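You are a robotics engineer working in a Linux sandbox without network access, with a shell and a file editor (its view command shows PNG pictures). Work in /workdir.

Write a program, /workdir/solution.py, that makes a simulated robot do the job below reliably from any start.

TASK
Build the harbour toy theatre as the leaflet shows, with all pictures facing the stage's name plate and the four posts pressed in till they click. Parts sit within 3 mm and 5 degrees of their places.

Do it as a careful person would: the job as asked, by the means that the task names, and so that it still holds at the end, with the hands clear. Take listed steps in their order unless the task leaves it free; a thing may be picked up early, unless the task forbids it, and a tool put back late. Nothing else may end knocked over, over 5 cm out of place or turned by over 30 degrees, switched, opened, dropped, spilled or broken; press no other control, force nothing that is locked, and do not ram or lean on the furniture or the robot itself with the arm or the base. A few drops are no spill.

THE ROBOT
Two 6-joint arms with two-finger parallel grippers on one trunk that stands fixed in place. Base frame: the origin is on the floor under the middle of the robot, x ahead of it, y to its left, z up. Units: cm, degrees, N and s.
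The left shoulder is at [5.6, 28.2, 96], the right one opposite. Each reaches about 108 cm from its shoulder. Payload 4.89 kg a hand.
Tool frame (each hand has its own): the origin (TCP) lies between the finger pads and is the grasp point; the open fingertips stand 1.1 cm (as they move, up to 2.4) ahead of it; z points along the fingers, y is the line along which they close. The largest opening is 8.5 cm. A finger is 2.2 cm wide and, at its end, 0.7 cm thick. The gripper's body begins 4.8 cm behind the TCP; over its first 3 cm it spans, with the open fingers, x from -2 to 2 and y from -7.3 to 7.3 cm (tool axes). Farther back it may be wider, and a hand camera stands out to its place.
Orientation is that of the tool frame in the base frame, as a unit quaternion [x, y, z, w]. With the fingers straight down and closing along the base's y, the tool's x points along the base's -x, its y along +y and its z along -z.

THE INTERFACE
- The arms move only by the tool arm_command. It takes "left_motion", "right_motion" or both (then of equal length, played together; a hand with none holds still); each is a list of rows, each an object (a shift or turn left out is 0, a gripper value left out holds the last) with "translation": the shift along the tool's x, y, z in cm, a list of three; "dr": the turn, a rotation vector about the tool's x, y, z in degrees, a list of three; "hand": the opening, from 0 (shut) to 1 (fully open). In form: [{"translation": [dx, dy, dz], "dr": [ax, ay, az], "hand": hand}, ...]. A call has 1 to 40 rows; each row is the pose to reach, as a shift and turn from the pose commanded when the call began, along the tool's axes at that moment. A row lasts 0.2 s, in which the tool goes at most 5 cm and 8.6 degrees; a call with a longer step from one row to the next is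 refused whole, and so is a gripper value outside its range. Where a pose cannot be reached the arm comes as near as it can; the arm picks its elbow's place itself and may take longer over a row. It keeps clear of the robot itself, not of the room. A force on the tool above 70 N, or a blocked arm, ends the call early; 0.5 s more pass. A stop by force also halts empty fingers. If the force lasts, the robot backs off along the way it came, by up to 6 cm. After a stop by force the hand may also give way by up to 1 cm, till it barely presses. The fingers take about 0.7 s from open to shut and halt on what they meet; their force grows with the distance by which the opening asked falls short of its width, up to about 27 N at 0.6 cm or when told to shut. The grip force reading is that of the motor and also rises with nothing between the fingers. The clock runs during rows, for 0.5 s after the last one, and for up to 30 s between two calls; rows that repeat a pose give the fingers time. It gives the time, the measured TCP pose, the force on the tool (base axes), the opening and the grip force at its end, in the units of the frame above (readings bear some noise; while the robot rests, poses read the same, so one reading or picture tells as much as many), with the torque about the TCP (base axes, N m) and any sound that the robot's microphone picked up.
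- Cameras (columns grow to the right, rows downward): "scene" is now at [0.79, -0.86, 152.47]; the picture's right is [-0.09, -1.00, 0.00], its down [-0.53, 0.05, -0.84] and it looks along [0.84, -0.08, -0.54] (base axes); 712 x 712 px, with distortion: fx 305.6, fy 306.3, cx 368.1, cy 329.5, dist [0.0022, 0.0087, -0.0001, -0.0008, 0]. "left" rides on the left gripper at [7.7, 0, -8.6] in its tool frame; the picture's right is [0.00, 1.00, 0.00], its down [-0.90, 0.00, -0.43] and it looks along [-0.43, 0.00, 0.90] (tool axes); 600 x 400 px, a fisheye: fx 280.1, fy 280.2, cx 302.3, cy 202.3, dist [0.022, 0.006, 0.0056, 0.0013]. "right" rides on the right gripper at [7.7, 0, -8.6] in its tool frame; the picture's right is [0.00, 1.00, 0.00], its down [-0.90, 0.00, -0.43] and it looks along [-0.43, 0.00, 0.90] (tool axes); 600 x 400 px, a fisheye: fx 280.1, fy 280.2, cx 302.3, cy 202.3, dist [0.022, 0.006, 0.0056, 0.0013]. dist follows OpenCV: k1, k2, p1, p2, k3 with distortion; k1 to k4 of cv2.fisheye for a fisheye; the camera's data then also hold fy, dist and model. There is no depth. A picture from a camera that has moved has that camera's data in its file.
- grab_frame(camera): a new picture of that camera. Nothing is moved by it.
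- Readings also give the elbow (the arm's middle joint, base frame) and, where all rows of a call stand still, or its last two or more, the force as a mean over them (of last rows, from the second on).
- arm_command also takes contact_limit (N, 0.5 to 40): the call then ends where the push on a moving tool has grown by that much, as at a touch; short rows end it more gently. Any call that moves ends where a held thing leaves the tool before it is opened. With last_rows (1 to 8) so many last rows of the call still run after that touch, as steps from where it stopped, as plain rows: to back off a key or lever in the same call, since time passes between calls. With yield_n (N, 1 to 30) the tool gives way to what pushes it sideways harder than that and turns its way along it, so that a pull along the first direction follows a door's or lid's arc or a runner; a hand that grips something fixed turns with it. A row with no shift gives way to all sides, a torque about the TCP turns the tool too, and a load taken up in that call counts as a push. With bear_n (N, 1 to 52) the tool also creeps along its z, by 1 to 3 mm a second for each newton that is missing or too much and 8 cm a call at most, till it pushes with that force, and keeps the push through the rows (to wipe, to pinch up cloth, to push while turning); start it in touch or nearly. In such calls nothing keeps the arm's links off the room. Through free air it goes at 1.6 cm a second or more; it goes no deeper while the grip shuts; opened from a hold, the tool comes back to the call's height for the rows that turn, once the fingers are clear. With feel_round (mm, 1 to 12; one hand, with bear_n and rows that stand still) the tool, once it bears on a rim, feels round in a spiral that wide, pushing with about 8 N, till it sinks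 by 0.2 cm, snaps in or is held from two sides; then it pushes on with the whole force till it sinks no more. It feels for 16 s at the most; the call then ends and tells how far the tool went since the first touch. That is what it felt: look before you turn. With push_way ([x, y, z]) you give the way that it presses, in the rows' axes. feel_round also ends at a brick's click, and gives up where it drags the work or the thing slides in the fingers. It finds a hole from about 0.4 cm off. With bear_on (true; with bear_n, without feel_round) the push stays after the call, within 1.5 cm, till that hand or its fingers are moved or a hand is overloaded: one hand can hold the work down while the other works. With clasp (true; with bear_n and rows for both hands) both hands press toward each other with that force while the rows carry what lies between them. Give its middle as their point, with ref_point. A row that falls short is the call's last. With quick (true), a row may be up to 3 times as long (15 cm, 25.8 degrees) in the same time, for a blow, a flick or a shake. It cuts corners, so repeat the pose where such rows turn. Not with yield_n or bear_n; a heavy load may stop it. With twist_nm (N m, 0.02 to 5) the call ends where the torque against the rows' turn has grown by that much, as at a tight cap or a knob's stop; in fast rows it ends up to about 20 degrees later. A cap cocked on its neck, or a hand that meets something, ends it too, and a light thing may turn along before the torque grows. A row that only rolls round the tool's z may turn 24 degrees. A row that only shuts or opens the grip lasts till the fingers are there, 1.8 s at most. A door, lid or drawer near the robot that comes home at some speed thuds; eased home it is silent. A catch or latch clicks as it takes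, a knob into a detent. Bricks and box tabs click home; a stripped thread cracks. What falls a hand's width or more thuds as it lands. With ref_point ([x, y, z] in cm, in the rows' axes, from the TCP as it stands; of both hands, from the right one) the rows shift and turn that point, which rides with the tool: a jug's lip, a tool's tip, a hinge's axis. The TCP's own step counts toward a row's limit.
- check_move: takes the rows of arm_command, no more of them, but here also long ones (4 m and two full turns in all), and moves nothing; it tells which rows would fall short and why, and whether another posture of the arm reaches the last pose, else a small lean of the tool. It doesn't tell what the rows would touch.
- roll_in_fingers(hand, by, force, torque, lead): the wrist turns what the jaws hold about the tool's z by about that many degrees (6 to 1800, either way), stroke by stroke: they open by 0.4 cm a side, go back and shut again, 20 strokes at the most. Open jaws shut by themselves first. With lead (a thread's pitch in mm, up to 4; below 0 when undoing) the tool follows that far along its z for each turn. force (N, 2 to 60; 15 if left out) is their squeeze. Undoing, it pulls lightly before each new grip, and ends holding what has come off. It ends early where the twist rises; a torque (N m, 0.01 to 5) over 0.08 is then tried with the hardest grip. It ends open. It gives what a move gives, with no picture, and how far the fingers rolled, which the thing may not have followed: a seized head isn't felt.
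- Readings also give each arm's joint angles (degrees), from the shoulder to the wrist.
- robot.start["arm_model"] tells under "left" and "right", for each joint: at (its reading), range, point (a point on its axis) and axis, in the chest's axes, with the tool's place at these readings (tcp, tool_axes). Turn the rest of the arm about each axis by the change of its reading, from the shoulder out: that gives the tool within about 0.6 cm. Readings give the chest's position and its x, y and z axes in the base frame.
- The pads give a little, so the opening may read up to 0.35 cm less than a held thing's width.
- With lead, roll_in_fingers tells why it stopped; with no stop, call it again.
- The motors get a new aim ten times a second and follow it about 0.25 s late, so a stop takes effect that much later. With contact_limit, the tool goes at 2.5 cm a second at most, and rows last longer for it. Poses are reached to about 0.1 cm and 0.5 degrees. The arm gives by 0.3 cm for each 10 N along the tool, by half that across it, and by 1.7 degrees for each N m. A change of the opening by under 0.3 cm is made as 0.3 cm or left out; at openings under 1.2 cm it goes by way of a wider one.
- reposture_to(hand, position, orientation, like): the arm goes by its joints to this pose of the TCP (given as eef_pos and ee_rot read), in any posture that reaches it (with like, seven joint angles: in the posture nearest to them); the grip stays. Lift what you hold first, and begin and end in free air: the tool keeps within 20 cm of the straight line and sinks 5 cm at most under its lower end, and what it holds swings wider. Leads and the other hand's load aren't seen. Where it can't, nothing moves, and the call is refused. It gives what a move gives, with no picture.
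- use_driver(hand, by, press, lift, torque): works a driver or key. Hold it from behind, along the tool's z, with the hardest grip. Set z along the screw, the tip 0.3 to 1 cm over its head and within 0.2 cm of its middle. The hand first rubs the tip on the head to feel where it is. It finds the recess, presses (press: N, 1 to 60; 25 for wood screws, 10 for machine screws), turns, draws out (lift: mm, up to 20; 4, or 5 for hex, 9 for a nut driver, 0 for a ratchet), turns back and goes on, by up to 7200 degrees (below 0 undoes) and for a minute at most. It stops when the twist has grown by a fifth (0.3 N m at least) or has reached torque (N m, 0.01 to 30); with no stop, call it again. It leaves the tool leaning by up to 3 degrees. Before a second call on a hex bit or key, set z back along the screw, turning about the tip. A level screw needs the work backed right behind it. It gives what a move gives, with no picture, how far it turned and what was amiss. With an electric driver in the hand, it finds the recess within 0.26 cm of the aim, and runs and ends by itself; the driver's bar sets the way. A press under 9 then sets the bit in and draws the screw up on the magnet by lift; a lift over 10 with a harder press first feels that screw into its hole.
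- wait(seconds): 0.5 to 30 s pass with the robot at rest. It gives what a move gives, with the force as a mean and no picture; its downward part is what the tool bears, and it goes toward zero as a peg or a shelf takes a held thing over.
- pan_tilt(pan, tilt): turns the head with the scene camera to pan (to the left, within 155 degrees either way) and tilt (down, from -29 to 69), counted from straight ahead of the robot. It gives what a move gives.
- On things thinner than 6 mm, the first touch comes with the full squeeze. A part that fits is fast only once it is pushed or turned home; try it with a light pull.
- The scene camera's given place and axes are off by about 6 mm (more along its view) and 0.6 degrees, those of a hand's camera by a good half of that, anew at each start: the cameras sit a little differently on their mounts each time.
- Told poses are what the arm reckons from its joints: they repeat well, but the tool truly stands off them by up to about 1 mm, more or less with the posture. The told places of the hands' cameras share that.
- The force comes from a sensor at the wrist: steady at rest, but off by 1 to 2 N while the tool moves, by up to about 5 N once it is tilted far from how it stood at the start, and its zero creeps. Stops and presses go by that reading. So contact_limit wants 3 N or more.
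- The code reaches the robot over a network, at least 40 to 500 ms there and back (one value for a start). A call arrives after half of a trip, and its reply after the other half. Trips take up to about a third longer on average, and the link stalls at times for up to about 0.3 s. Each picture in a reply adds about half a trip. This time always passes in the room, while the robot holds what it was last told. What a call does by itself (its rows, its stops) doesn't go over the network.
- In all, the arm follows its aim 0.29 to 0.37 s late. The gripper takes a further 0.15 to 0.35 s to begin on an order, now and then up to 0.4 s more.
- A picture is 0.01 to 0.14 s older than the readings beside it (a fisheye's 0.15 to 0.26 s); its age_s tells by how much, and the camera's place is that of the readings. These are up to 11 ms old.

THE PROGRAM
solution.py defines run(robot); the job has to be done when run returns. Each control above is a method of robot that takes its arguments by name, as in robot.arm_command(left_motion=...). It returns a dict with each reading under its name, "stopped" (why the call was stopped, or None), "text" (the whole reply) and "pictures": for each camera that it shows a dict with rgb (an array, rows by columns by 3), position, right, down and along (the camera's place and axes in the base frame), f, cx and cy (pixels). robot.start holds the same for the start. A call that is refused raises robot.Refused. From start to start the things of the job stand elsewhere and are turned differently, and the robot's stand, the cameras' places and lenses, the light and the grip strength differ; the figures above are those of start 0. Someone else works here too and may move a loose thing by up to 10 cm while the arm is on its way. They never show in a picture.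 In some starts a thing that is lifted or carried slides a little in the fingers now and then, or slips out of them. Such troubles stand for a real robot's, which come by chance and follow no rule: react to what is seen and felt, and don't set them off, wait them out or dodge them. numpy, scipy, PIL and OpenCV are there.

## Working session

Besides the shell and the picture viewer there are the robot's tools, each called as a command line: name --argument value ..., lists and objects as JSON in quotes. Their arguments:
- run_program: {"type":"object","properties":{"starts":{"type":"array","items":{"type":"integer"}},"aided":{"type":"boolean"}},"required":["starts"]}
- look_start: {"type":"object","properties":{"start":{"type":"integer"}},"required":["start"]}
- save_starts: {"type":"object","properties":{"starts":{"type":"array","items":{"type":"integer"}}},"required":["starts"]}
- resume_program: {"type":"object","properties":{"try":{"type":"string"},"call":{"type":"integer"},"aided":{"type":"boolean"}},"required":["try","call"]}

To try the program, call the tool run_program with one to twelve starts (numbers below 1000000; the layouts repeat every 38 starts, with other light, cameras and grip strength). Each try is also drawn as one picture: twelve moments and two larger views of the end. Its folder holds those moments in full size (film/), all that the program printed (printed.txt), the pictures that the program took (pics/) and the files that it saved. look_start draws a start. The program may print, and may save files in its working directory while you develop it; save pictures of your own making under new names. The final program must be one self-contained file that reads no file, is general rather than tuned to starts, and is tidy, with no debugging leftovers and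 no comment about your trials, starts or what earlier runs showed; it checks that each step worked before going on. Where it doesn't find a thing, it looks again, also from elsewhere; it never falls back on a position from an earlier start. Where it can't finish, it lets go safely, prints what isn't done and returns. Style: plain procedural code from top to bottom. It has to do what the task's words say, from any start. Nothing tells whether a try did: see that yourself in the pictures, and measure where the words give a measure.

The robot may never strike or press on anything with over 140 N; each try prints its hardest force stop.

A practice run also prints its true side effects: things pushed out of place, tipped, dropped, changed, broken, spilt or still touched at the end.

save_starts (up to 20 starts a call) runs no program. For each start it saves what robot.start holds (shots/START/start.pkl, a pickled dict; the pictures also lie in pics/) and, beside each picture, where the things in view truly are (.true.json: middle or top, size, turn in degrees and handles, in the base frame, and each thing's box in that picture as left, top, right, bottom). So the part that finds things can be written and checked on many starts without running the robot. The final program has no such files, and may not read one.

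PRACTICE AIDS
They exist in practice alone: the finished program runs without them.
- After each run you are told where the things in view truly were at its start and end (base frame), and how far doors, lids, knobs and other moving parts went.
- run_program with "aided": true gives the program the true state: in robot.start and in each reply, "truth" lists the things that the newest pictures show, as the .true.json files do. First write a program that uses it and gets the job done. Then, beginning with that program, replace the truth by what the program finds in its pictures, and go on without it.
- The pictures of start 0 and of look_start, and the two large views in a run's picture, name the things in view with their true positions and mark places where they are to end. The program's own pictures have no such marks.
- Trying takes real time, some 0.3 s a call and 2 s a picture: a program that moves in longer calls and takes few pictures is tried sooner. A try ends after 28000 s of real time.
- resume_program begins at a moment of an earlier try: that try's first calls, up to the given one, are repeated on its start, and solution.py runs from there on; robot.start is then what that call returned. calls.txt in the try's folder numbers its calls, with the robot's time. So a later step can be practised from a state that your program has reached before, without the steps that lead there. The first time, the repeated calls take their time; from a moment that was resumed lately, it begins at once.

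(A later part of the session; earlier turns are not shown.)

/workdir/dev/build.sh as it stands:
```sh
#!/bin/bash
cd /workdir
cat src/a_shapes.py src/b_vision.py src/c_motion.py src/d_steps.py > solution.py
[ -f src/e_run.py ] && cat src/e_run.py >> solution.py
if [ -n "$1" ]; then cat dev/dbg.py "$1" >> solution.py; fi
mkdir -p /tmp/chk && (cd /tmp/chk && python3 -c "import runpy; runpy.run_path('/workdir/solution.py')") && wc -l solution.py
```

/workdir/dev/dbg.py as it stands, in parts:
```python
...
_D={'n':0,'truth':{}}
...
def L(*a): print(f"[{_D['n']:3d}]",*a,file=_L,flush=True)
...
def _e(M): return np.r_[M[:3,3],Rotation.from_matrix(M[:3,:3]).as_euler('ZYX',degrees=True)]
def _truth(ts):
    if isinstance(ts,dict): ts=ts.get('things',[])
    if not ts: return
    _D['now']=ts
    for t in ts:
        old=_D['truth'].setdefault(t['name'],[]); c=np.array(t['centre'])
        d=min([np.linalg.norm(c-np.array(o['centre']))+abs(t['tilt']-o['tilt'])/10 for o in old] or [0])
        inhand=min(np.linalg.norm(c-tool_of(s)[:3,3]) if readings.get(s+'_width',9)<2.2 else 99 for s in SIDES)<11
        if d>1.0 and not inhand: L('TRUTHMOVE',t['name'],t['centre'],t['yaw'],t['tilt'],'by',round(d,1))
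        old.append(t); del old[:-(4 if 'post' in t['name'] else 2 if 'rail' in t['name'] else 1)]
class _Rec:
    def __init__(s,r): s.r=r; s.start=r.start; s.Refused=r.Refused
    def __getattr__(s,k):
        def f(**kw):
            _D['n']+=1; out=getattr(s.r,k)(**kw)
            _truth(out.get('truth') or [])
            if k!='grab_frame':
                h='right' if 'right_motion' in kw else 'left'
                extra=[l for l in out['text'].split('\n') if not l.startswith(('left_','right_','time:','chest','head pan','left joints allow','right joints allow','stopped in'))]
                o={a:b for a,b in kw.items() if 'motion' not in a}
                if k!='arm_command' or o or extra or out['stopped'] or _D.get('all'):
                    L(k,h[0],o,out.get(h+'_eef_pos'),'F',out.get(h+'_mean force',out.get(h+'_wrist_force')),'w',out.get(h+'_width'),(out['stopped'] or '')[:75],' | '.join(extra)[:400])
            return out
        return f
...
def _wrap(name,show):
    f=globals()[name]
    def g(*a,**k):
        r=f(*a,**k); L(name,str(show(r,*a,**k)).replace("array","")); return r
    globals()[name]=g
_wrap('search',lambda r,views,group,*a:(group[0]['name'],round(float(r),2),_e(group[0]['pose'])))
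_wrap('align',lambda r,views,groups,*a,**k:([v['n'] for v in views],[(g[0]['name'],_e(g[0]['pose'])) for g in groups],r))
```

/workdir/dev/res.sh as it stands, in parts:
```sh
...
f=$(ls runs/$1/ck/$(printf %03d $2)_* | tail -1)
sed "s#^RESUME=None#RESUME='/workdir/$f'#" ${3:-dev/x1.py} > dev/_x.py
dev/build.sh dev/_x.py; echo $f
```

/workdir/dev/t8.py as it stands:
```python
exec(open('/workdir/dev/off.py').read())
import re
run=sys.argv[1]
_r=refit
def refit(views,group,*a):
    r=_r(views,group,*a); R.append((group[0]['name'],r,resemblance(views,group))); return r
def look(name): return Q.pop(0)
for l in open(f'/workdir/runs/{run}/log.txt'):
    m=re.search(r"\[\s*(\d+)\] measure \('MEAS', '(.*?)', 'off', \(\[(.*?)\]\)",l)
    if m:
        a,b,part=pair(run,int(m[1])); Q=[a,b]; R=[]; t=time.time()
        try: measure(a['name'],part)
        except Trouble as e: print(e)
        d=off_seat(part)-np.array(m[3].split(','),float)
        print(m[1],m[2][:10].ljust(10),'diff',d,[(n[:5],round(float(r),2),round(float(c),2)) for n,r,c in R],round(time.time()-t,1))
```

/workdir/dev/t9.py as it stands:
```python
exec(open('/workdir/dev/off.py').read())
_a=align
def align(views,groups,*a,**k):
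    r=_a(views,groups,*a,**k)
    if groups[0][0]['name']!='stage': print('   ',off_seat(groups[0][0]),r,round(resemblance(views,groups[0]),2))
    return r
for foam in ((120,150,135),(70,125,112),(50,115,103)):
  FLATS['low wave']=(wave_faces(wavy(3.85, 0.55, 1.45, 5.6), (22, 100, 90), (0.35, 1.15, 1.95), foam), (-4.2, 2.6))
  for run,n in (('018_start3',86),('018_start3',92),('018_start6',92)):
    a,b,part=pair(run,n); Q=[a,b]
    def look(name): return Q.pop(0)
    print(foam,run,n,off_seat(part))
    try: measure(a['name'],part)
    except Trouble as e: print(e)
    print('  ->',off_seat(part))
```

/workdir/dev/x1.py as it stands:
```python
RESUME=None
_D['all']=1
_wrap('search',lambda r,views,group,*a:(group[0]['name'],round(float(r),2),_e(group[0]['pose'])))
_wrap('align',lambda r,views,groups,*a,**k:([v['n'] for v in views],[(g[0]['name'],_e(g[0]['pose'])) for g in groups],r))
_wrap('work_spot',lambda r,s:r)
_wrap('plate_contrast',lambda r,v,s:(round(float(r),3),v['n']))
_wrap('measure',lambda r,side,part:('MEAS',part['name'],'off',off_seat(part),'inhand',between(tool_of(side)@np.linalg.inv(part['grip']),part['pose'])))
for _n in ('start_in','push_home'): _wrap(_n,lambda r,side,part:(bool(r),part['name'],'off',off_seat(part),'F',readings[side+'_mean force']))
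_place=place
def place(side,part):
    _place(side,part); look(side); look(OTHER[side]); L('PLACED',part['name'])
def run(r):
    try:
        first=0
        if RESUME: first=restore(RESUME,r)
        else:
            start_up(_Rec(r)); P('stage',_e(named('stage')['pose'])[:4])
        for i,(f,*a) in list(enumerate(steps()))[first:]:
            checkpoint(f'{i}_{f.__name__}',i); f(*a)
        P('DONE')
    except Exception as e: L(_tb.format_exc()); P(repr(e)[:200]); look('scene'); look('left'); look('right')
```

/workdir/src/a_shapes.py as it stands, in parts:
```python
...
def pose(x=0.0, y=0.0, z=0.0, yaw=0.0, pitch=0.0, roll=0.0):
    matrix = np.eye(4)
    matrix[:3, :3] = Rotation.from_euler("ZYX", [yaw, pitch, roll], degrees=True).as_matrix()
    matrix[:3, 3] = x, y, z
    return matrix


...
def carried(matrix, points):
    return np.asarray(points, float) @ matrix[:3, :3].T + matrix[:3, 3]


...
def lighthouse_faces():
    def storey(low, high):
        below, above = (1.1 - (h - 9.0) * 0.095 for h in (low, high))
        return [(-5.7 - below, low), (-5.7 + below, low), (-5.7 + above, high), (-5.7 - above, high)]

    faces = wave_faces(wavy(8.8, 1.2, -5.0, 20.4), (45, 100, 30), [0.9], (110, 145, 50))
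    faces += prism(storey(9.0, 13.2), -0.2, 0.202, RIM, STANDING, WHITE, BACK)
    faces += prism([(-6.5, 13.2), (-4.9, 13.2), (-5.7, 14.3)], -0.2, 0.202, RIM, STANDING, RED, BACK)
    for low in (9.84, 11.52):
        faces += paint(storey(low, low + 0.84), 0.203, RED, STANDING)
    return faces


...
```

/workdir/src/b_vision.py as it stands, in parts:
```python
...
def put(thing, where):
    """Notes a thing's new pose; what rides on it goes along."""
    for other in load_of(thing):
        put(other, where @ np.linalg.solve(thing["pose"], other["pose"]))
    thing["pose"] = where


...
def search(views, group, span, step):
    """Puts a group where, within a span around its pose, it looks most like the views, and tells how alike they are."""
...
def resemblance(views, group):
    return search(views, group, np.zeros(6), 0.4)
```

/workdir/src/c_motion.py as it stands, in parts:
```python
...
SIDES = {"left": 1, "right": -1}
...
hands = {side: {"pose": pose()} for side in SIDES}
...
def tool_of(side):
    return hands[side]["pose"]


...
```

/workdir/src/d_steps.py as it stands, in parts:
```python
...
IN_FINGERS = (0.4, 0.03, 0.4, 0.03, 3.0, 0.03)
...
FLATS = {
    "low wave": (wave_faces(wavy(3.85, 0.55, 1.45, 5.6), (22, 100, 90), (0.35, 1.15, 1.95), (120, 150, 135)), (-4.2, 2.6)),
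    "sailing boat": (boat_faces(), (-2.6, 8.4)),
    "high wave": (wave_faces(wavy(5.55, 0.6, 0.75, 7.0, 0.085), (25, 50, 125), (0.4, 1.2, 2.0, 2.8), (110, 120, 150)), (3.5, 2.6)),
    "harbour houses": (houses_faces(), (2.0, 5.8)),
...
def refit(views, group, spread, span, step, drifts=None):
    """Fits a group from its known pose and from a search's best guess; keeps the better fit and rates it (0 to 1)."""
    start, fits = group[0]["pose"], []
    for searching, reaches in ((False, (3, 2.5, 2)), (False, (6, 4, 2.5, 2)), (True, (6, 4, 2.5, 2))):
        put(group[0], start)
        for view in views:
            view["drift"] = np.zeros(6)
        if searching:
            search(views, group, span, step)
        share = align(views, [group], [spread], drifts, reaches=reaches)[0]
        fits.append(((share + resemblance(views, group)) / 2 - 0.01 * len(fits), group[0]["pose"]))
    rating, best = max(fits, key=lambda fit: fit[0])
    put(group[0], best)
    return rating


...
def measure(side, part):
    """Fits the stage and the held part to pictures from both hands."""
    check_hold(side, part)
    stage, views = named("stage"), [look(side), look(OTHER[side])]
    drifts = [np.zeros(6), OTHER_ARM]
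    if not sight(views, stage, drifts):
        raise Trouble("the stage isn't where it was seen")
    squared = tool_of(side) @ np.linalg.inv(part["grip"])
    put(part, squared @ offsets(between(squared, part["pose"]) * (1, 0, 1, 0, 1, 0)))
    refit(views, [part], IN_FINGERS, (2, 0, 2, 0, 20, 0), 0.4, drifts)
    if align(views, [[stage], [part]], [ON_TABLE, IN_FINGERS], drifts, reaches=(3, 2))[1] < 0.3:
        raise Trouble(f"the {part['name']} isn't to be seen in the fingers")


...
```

```bash
cd /workdir && python3 - <<'EOF'
def sub(path, old, new, count=1):
    s=open(path).read(); assert old in s, old; open(path,'w').write(s.replace(old,new,count))
D='src/d_steps.py'
sub(D,'''    start, fits = group[0]["pose"], []
    for searching, reaches in ((False, (3, 2.5, 2)), (False, (6, 4, 2.5, 2)), (True, (6, 4, 2.5, 2))):
        put(group[0], start)
        for view in views:
            view["drift"] = np.zeros(6)
        if searching:
            search(views, group, span, step)
        share = align(views, [group], [spread], drifts, reaches=reaches)[0]
        fits.append(((share + resemblance(views, group)) / 2 - 0.01 * len(fits), group[0]["pose"]))
    rating, best = max(fits, key=lambda fit: fit[0])
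    put(group[0], best)
    return rating
''','''    start, fits = group[0]["pose"], []
    for searching, reaches in ((False, (3, 2.5, 2)), (False, (6, 4, 2.5, 2)), (True, (6, 4, 2.5, 2))):
        copies = [dict(view) for view in views]
        put(group[0], start)
        if searching:
            search(copies, group, span, step)
        share = align(copies, [group], [spread], drifts, reaches=reaches)[0]
        fits.append(((share + resemblance(copies, group)) / 2 - 0.01 * len(fits), group[0]["pose"], copies))
    rating, best, copies = max(fits, key=lambda fit: fit[0])
    put(group[0], best)
    views[:] = copies
    return rating
''')
sub(D,"refit(views, [part], IN_FINGERS, (2, 0, 2, 0, 20, 0), 0.4, drifts)","refit(views, [part], IN_FINGERS, (2, 0, 2, 0, 20, 0), 0.4)")
sub(D,"(120, 150, 135))","(60, 120, 108))")
sub(D,"(110, 120, 150))","(60, 80, 140))")
sub('src/a_shapes.py',"(110, 145, 50))","(80, 125, 42))")
EOF
sed -i 's/^for foam in .*/for foam in ((60,120,108),):/' dev/t9.py; python3 dev/t9.py; for s in 0 4; do python3 dev/t8.py 018_start$s > /tmp/a$s.txt & done; wait; for s in 1 7; do python3 dev/t8.py 018_start$s > /tmp/a$s.txt & done; wait; cat /tmp/a[0147].txt | grep -E "wave|lighth|seen"
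```

```text
(60, 120, 108) 018_start3 86 [ 0.02  0.02  2.03  0.16 -0.14  0.08]
    [ 0.04  0.03  1.96  0.25 -0.25  0.12] [0.69] 0.82
    [ 0.03  0.03  1.96  0.25 -0.24  0.12] [0.69] 0.82
    [ 0.04  0.03  1.96  0.25 -0.25  0.12] [0.68] 0.82
  -> [ 0.04  0.03  1.97  0.21 -0.25  0.12]
(60, 120, 108) 018_start3 92 [ 0.07 -0.05  0.14  0.08  0.12 -0.23]
    [ 0.05 -0.11  0.01  0.12 -0.46 -0.26] [0.47] 0.58
    [ 0.06 -0.1  -0.    0.12 -0.45 -0.26] [0.48] 0.6
    [ 0.05 -0.11  0.01  0.12 -0.46 -0.26] [0.48] 0.59
  -> [ 0.04 -0.14  0.03  0.06 -0.5  -0.27]
(60, 120, 108) 018_start6 92 [0.   0.01 0.1  0.   0.01 0.08]
    [-0.01 -0.03  0.03  0.01  0.06  0.08] [0.63] 0.59
    [-0.01 -0.04  0.04  0.01  0.07  0.08] [0.62] 0.59
    [-0.02 -0.04  0.04  0.01  0.07  0.08] [0.61] 0.59
  -> [-0.01 -0.06  0.05  0.    0.02  0.08]
83 low wave   diff [-0.   -0.    0.   -0.01 -0.01  0.01] [('stage', 0.91, 0.86), ('low w', 0.87, 0.93)] 2.9
86 low wave   diff [ 0.    0.   -0.   -0.01 -0.01  0.01] [('stage', 0.89, 0.86), ('low w', 0.8, 0.82)] 3.5
92 low wave   diff [-0.01  0.12  0.09  0.02  0.03  0.02] [('stage', 0.88, 0.85), ('low w', 0.63, 0.67)] 2.2
153 high wave  diff [-0.   -0.    0.    0.   -0.01  0.  ] [('stage', 0.84, 0.82), ('high ', 0.62, 0.72)] 2.6
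156 high wave  diff [ 0.    0.    0.   -0.   -0.01  0.01] [('stage', 0.8, 0.81), ('high ', 0.6, 0.65)] 3.1
162 high wave  diff [ 0.   -0.    0.   -0.01  0.01  0.01] [('stage', 0.82, 0.82), ('high ', 0.5, 0.51)] 3.2
210 lighthouse diff [-0.02  0.    0.   -0.01  0.06  0.  ] [('stage', 0.75, 0.76), ('light', 0.57, 0.7)] 2.2
213 lighthouse diff [ 0.   -0.   -0.   -0.   -0.06 -0.01] [('stage', 0.69, 0.75), ('light', 0.55, 0.64)] 2.5
219 lighthouse diff [-0.01  0.    0.01 -0.    0.01 -0.  ] [('stage', 0.72, 0.76), ('light', 0.5, 0.53)] 2.1
82 low wave   diff [ 0.01 -0.01 -0.01 -0.01 -0.03 -0.  ] [('stage', 0.91, 0.85), ('low w', 0.82, 0.86)] 2.6
85 low wave   diff [ 0.   -0.02 -0.01  0.   -0.02  0.01] [('stage', 0.9, 0.85), ('low w', 0.81, 0.82)] 2.5
91 low wave   diff [-0.   -0.01 -0.   -0.   -0.03  0.02] [('stage', 0.89, 0.84), ('low w', 0.74, 0.67)] 2.7
140 high wave  diff [-0.   -0.   -0.01 -0.01  0.01  0.  ] [('stage', 0.85, 0.83), ('high ', 0.5, 0.53)] 3.2
143 high wave  diff [ 0.   -0.    0.   -0.    0.    0.01] [('stage', 0.84, 0.82), ('high ', 0.68, 0.66)] 3.4
149 high wave  diff [ 0.01 -0.   -0.01  0.   -0.01  0.  ] [('stage', 0.83, 0.81), ('high ', 0.48, 0.47)] 3.0
198 lighthouse diff [ 0.    0.   -0.01 -0.   -0.06  0.01] [('stage', 0.77, 0.75), ('light', 0.5, 0.61)] 2.2
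201 lighthouse diff [-0.   -0.    0.01  0.   -0.02  0.01] [('stage', 0.72, 0.73), ('light', 0.66, 0.68)] 2.4
207 lighthouse diff [ 0.   -0.   -0.   -0.01 -0.01  0.01] [('stage', 0.69, 0.71), ('light', 0.56, 0.58)] 3.1
84 low wave   diff [-0.04  0.    0.01  0.    0.08  0.01] [('stage', 0.91, 0.85), ('low w', 0.85, 0.9)] 2.7
87 low wave   diff [-0.01  0.    0.    0.01  0.    0.01] [('stage', 0.9, 0.85), ('low w', 0.84, 0.83)] 2.6
93 low wave   diff [ 0.01 -0.09 -0.06  0.02 -0.08  0.01] [('stage', 0.91, 0.85), ('low w', 0.65, 0.66)] 3.3
142 high wave  diff [ 0.01 -0.   -0.    0.    0.01  0.  ] [('stage', 0.85, 0.83), ('high ', 0.59, 0.62)] 3.1
145 high wave  diff [-0.    0.   -0.    0.   -0.    0.01] [('stage', 0.84, 0.83), ('high ', 0.7, 0.71)] 3.1
151 high wave  diff [-0.01 -0.    0.   -0.    0.03 -0.  ] [('stage', 0.86, 0.83), ('high ', 0.55, 0.53)] 3.6
200 lighthouse diff [-0.01 -0.02  0.   -0.   -0.02  0.01] [('stage', 0.78, 0.81), ('light', 0.29, 0.29)] 2.9
84 low wave   diff [-0.02  0.   -0.   -0.01 -0.09  0.01] [('stage', 0.86, 0.77), ('low w', 0.8, 0.83)] 3.5
87 low wave   diff [-0.   -0.   -0.05 -0.01 -0.03  0.01] [('stage', 0.85, 0.78), ('low w', 0.81, 0.85)] 3.2
93 low wave   diff [ 0.01 -0.2   0.15  0.03  0.04 -0.01] [('stage', 0.83, 0.76), ('low w', 0.61, 0.65)] 3.0
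142 high wave  diff [-0.03  0.01  0.04 -0.02 -0.11  0.01] [('stage', 0.84, 0.81), ('high ', 0.86, 0.79)] 2.8
145 high wave  diff [-0.08  0.    0.03 -0.    0.14  0.01] [('stage', 0.86, 0.83), ('high ', 0.75, 0.74)] 2.9
151 high wave  diff [-0.07 -0.    0.02 -0.    0.06  0.01] [('stage', 0.84, 0.8), ('high ', 0.62, 0.65)] 2.8
209 lighthouse diff [-0.04  0.   -0.02  0.01  0.12 -0.  ] [('stage', 0.8, 0.8), ('light', 0.83, 0.85)] 2.9
212 lighthouse diff [-0.03 -0.01 -0.01  0.01  0.07 -0.  ] [('stage', 0.78, 0.82), ('light', 0.74, 0.78)] 2.5
218 lighthouse diff [-0.14  0.   -0.04  0.    0.79 -0.01] [('stage', 0.78, 0.82), ('light', 0.65, 0.67)] 2.8
```

```bash
cd /workdir && python3 - <<'EOF'
def sub(path, old, new, count=1):
    s=open(path).read(); assert old in s, old; open(path,'w').write(s.replace(old,new,count))
sub('dev/dbg.py','''        if d>1.0 and not inhand:''','''        if d>1.0 and not inhand and not any(x['on'] is hands[s] and _tn(x) in t['name'] and np.linalg.norm(c-_centre(x))<3 for x in scene for s in SIDES):''')
sub('dev/dbg.py','''class _Rec:''','''_TN={'post':'post','rail':'rail','plai':'plain','sunb':'sunburst','low ':'low wave','high':'high wave','sail':'sailing','harb':'harbour','ligh':'lighthouse','nigh':'night','stag':'stage','hold':'holder','tray':'tray'}
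def _tn(t): return _TN[t['name'][:4]]
def _centre(t): return carried(t['pose'],(t['points'].min(0)+t['points'].max(0))/2)
def _true(t):
    c=[x for x in _D.get('now') or [] if _tn(t) in x['name']]
    return min(c,key=lambda x:np.linalg.norm(_centre(t)-x['centre'])) if c else None
def _held(out):
    o=''
    for s in SIDES:
        for t in scene:
            if t['on'] is hands[s] and s+'_eef_pos' in out and _true(t):
                T=pose(*out[s+'_eef_pos']); T[:3,:3]=Rotation.from_quat(out[s+'_ee_rot']).as_matrix()
                M=T@np.linalg.solve(tool_of(s),t['pose']); c=carried(M,(t['points'].min(0)+t['points'].max(0))/2)
                o+=f" HELD {((np.array(_true(t)['centre'])-c)@M[:3,:3]).round(1)} tilt {_true(t)['tilt']}"
    return o
class _Rec:''')
sub('dev/dbg.py',"' | '.join(extra)[:400])","' | '.join(extra)[:400],_held(out),'t',out.get('time'))")
s=open('dev/x1.py').read()
s='\n'.join(l for l in s.split('\n') if not l.startswith(("_wrap('search'","_wrap('align'")))
s=s.replace("_wrap('work_spot'","_wrap('refit',lambda r,views,group,*a:('REFIT',group[0]['name'],round(float(r),2),[v['n'] for v in views]))\n_wrap('work_spot'")
open('dev/x1.py','w').write(s)
sub('dev/dbg.py',"""_wrap('search',lambda r,views,group,*a:(group[0]['name'],round(float(r),2),_e(group[0]['pose'])))
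""","""_search=search
def search(views,group,span,step):
    r=_search(views,group,span,step)
    if np.any(span): L('search',group[0]['name'],round(float(r),2),_e(group[0]['pose']))
    return r
""")
EOF
dev/build.sh dev/x1.py
```

```text
1202 solution.py
```

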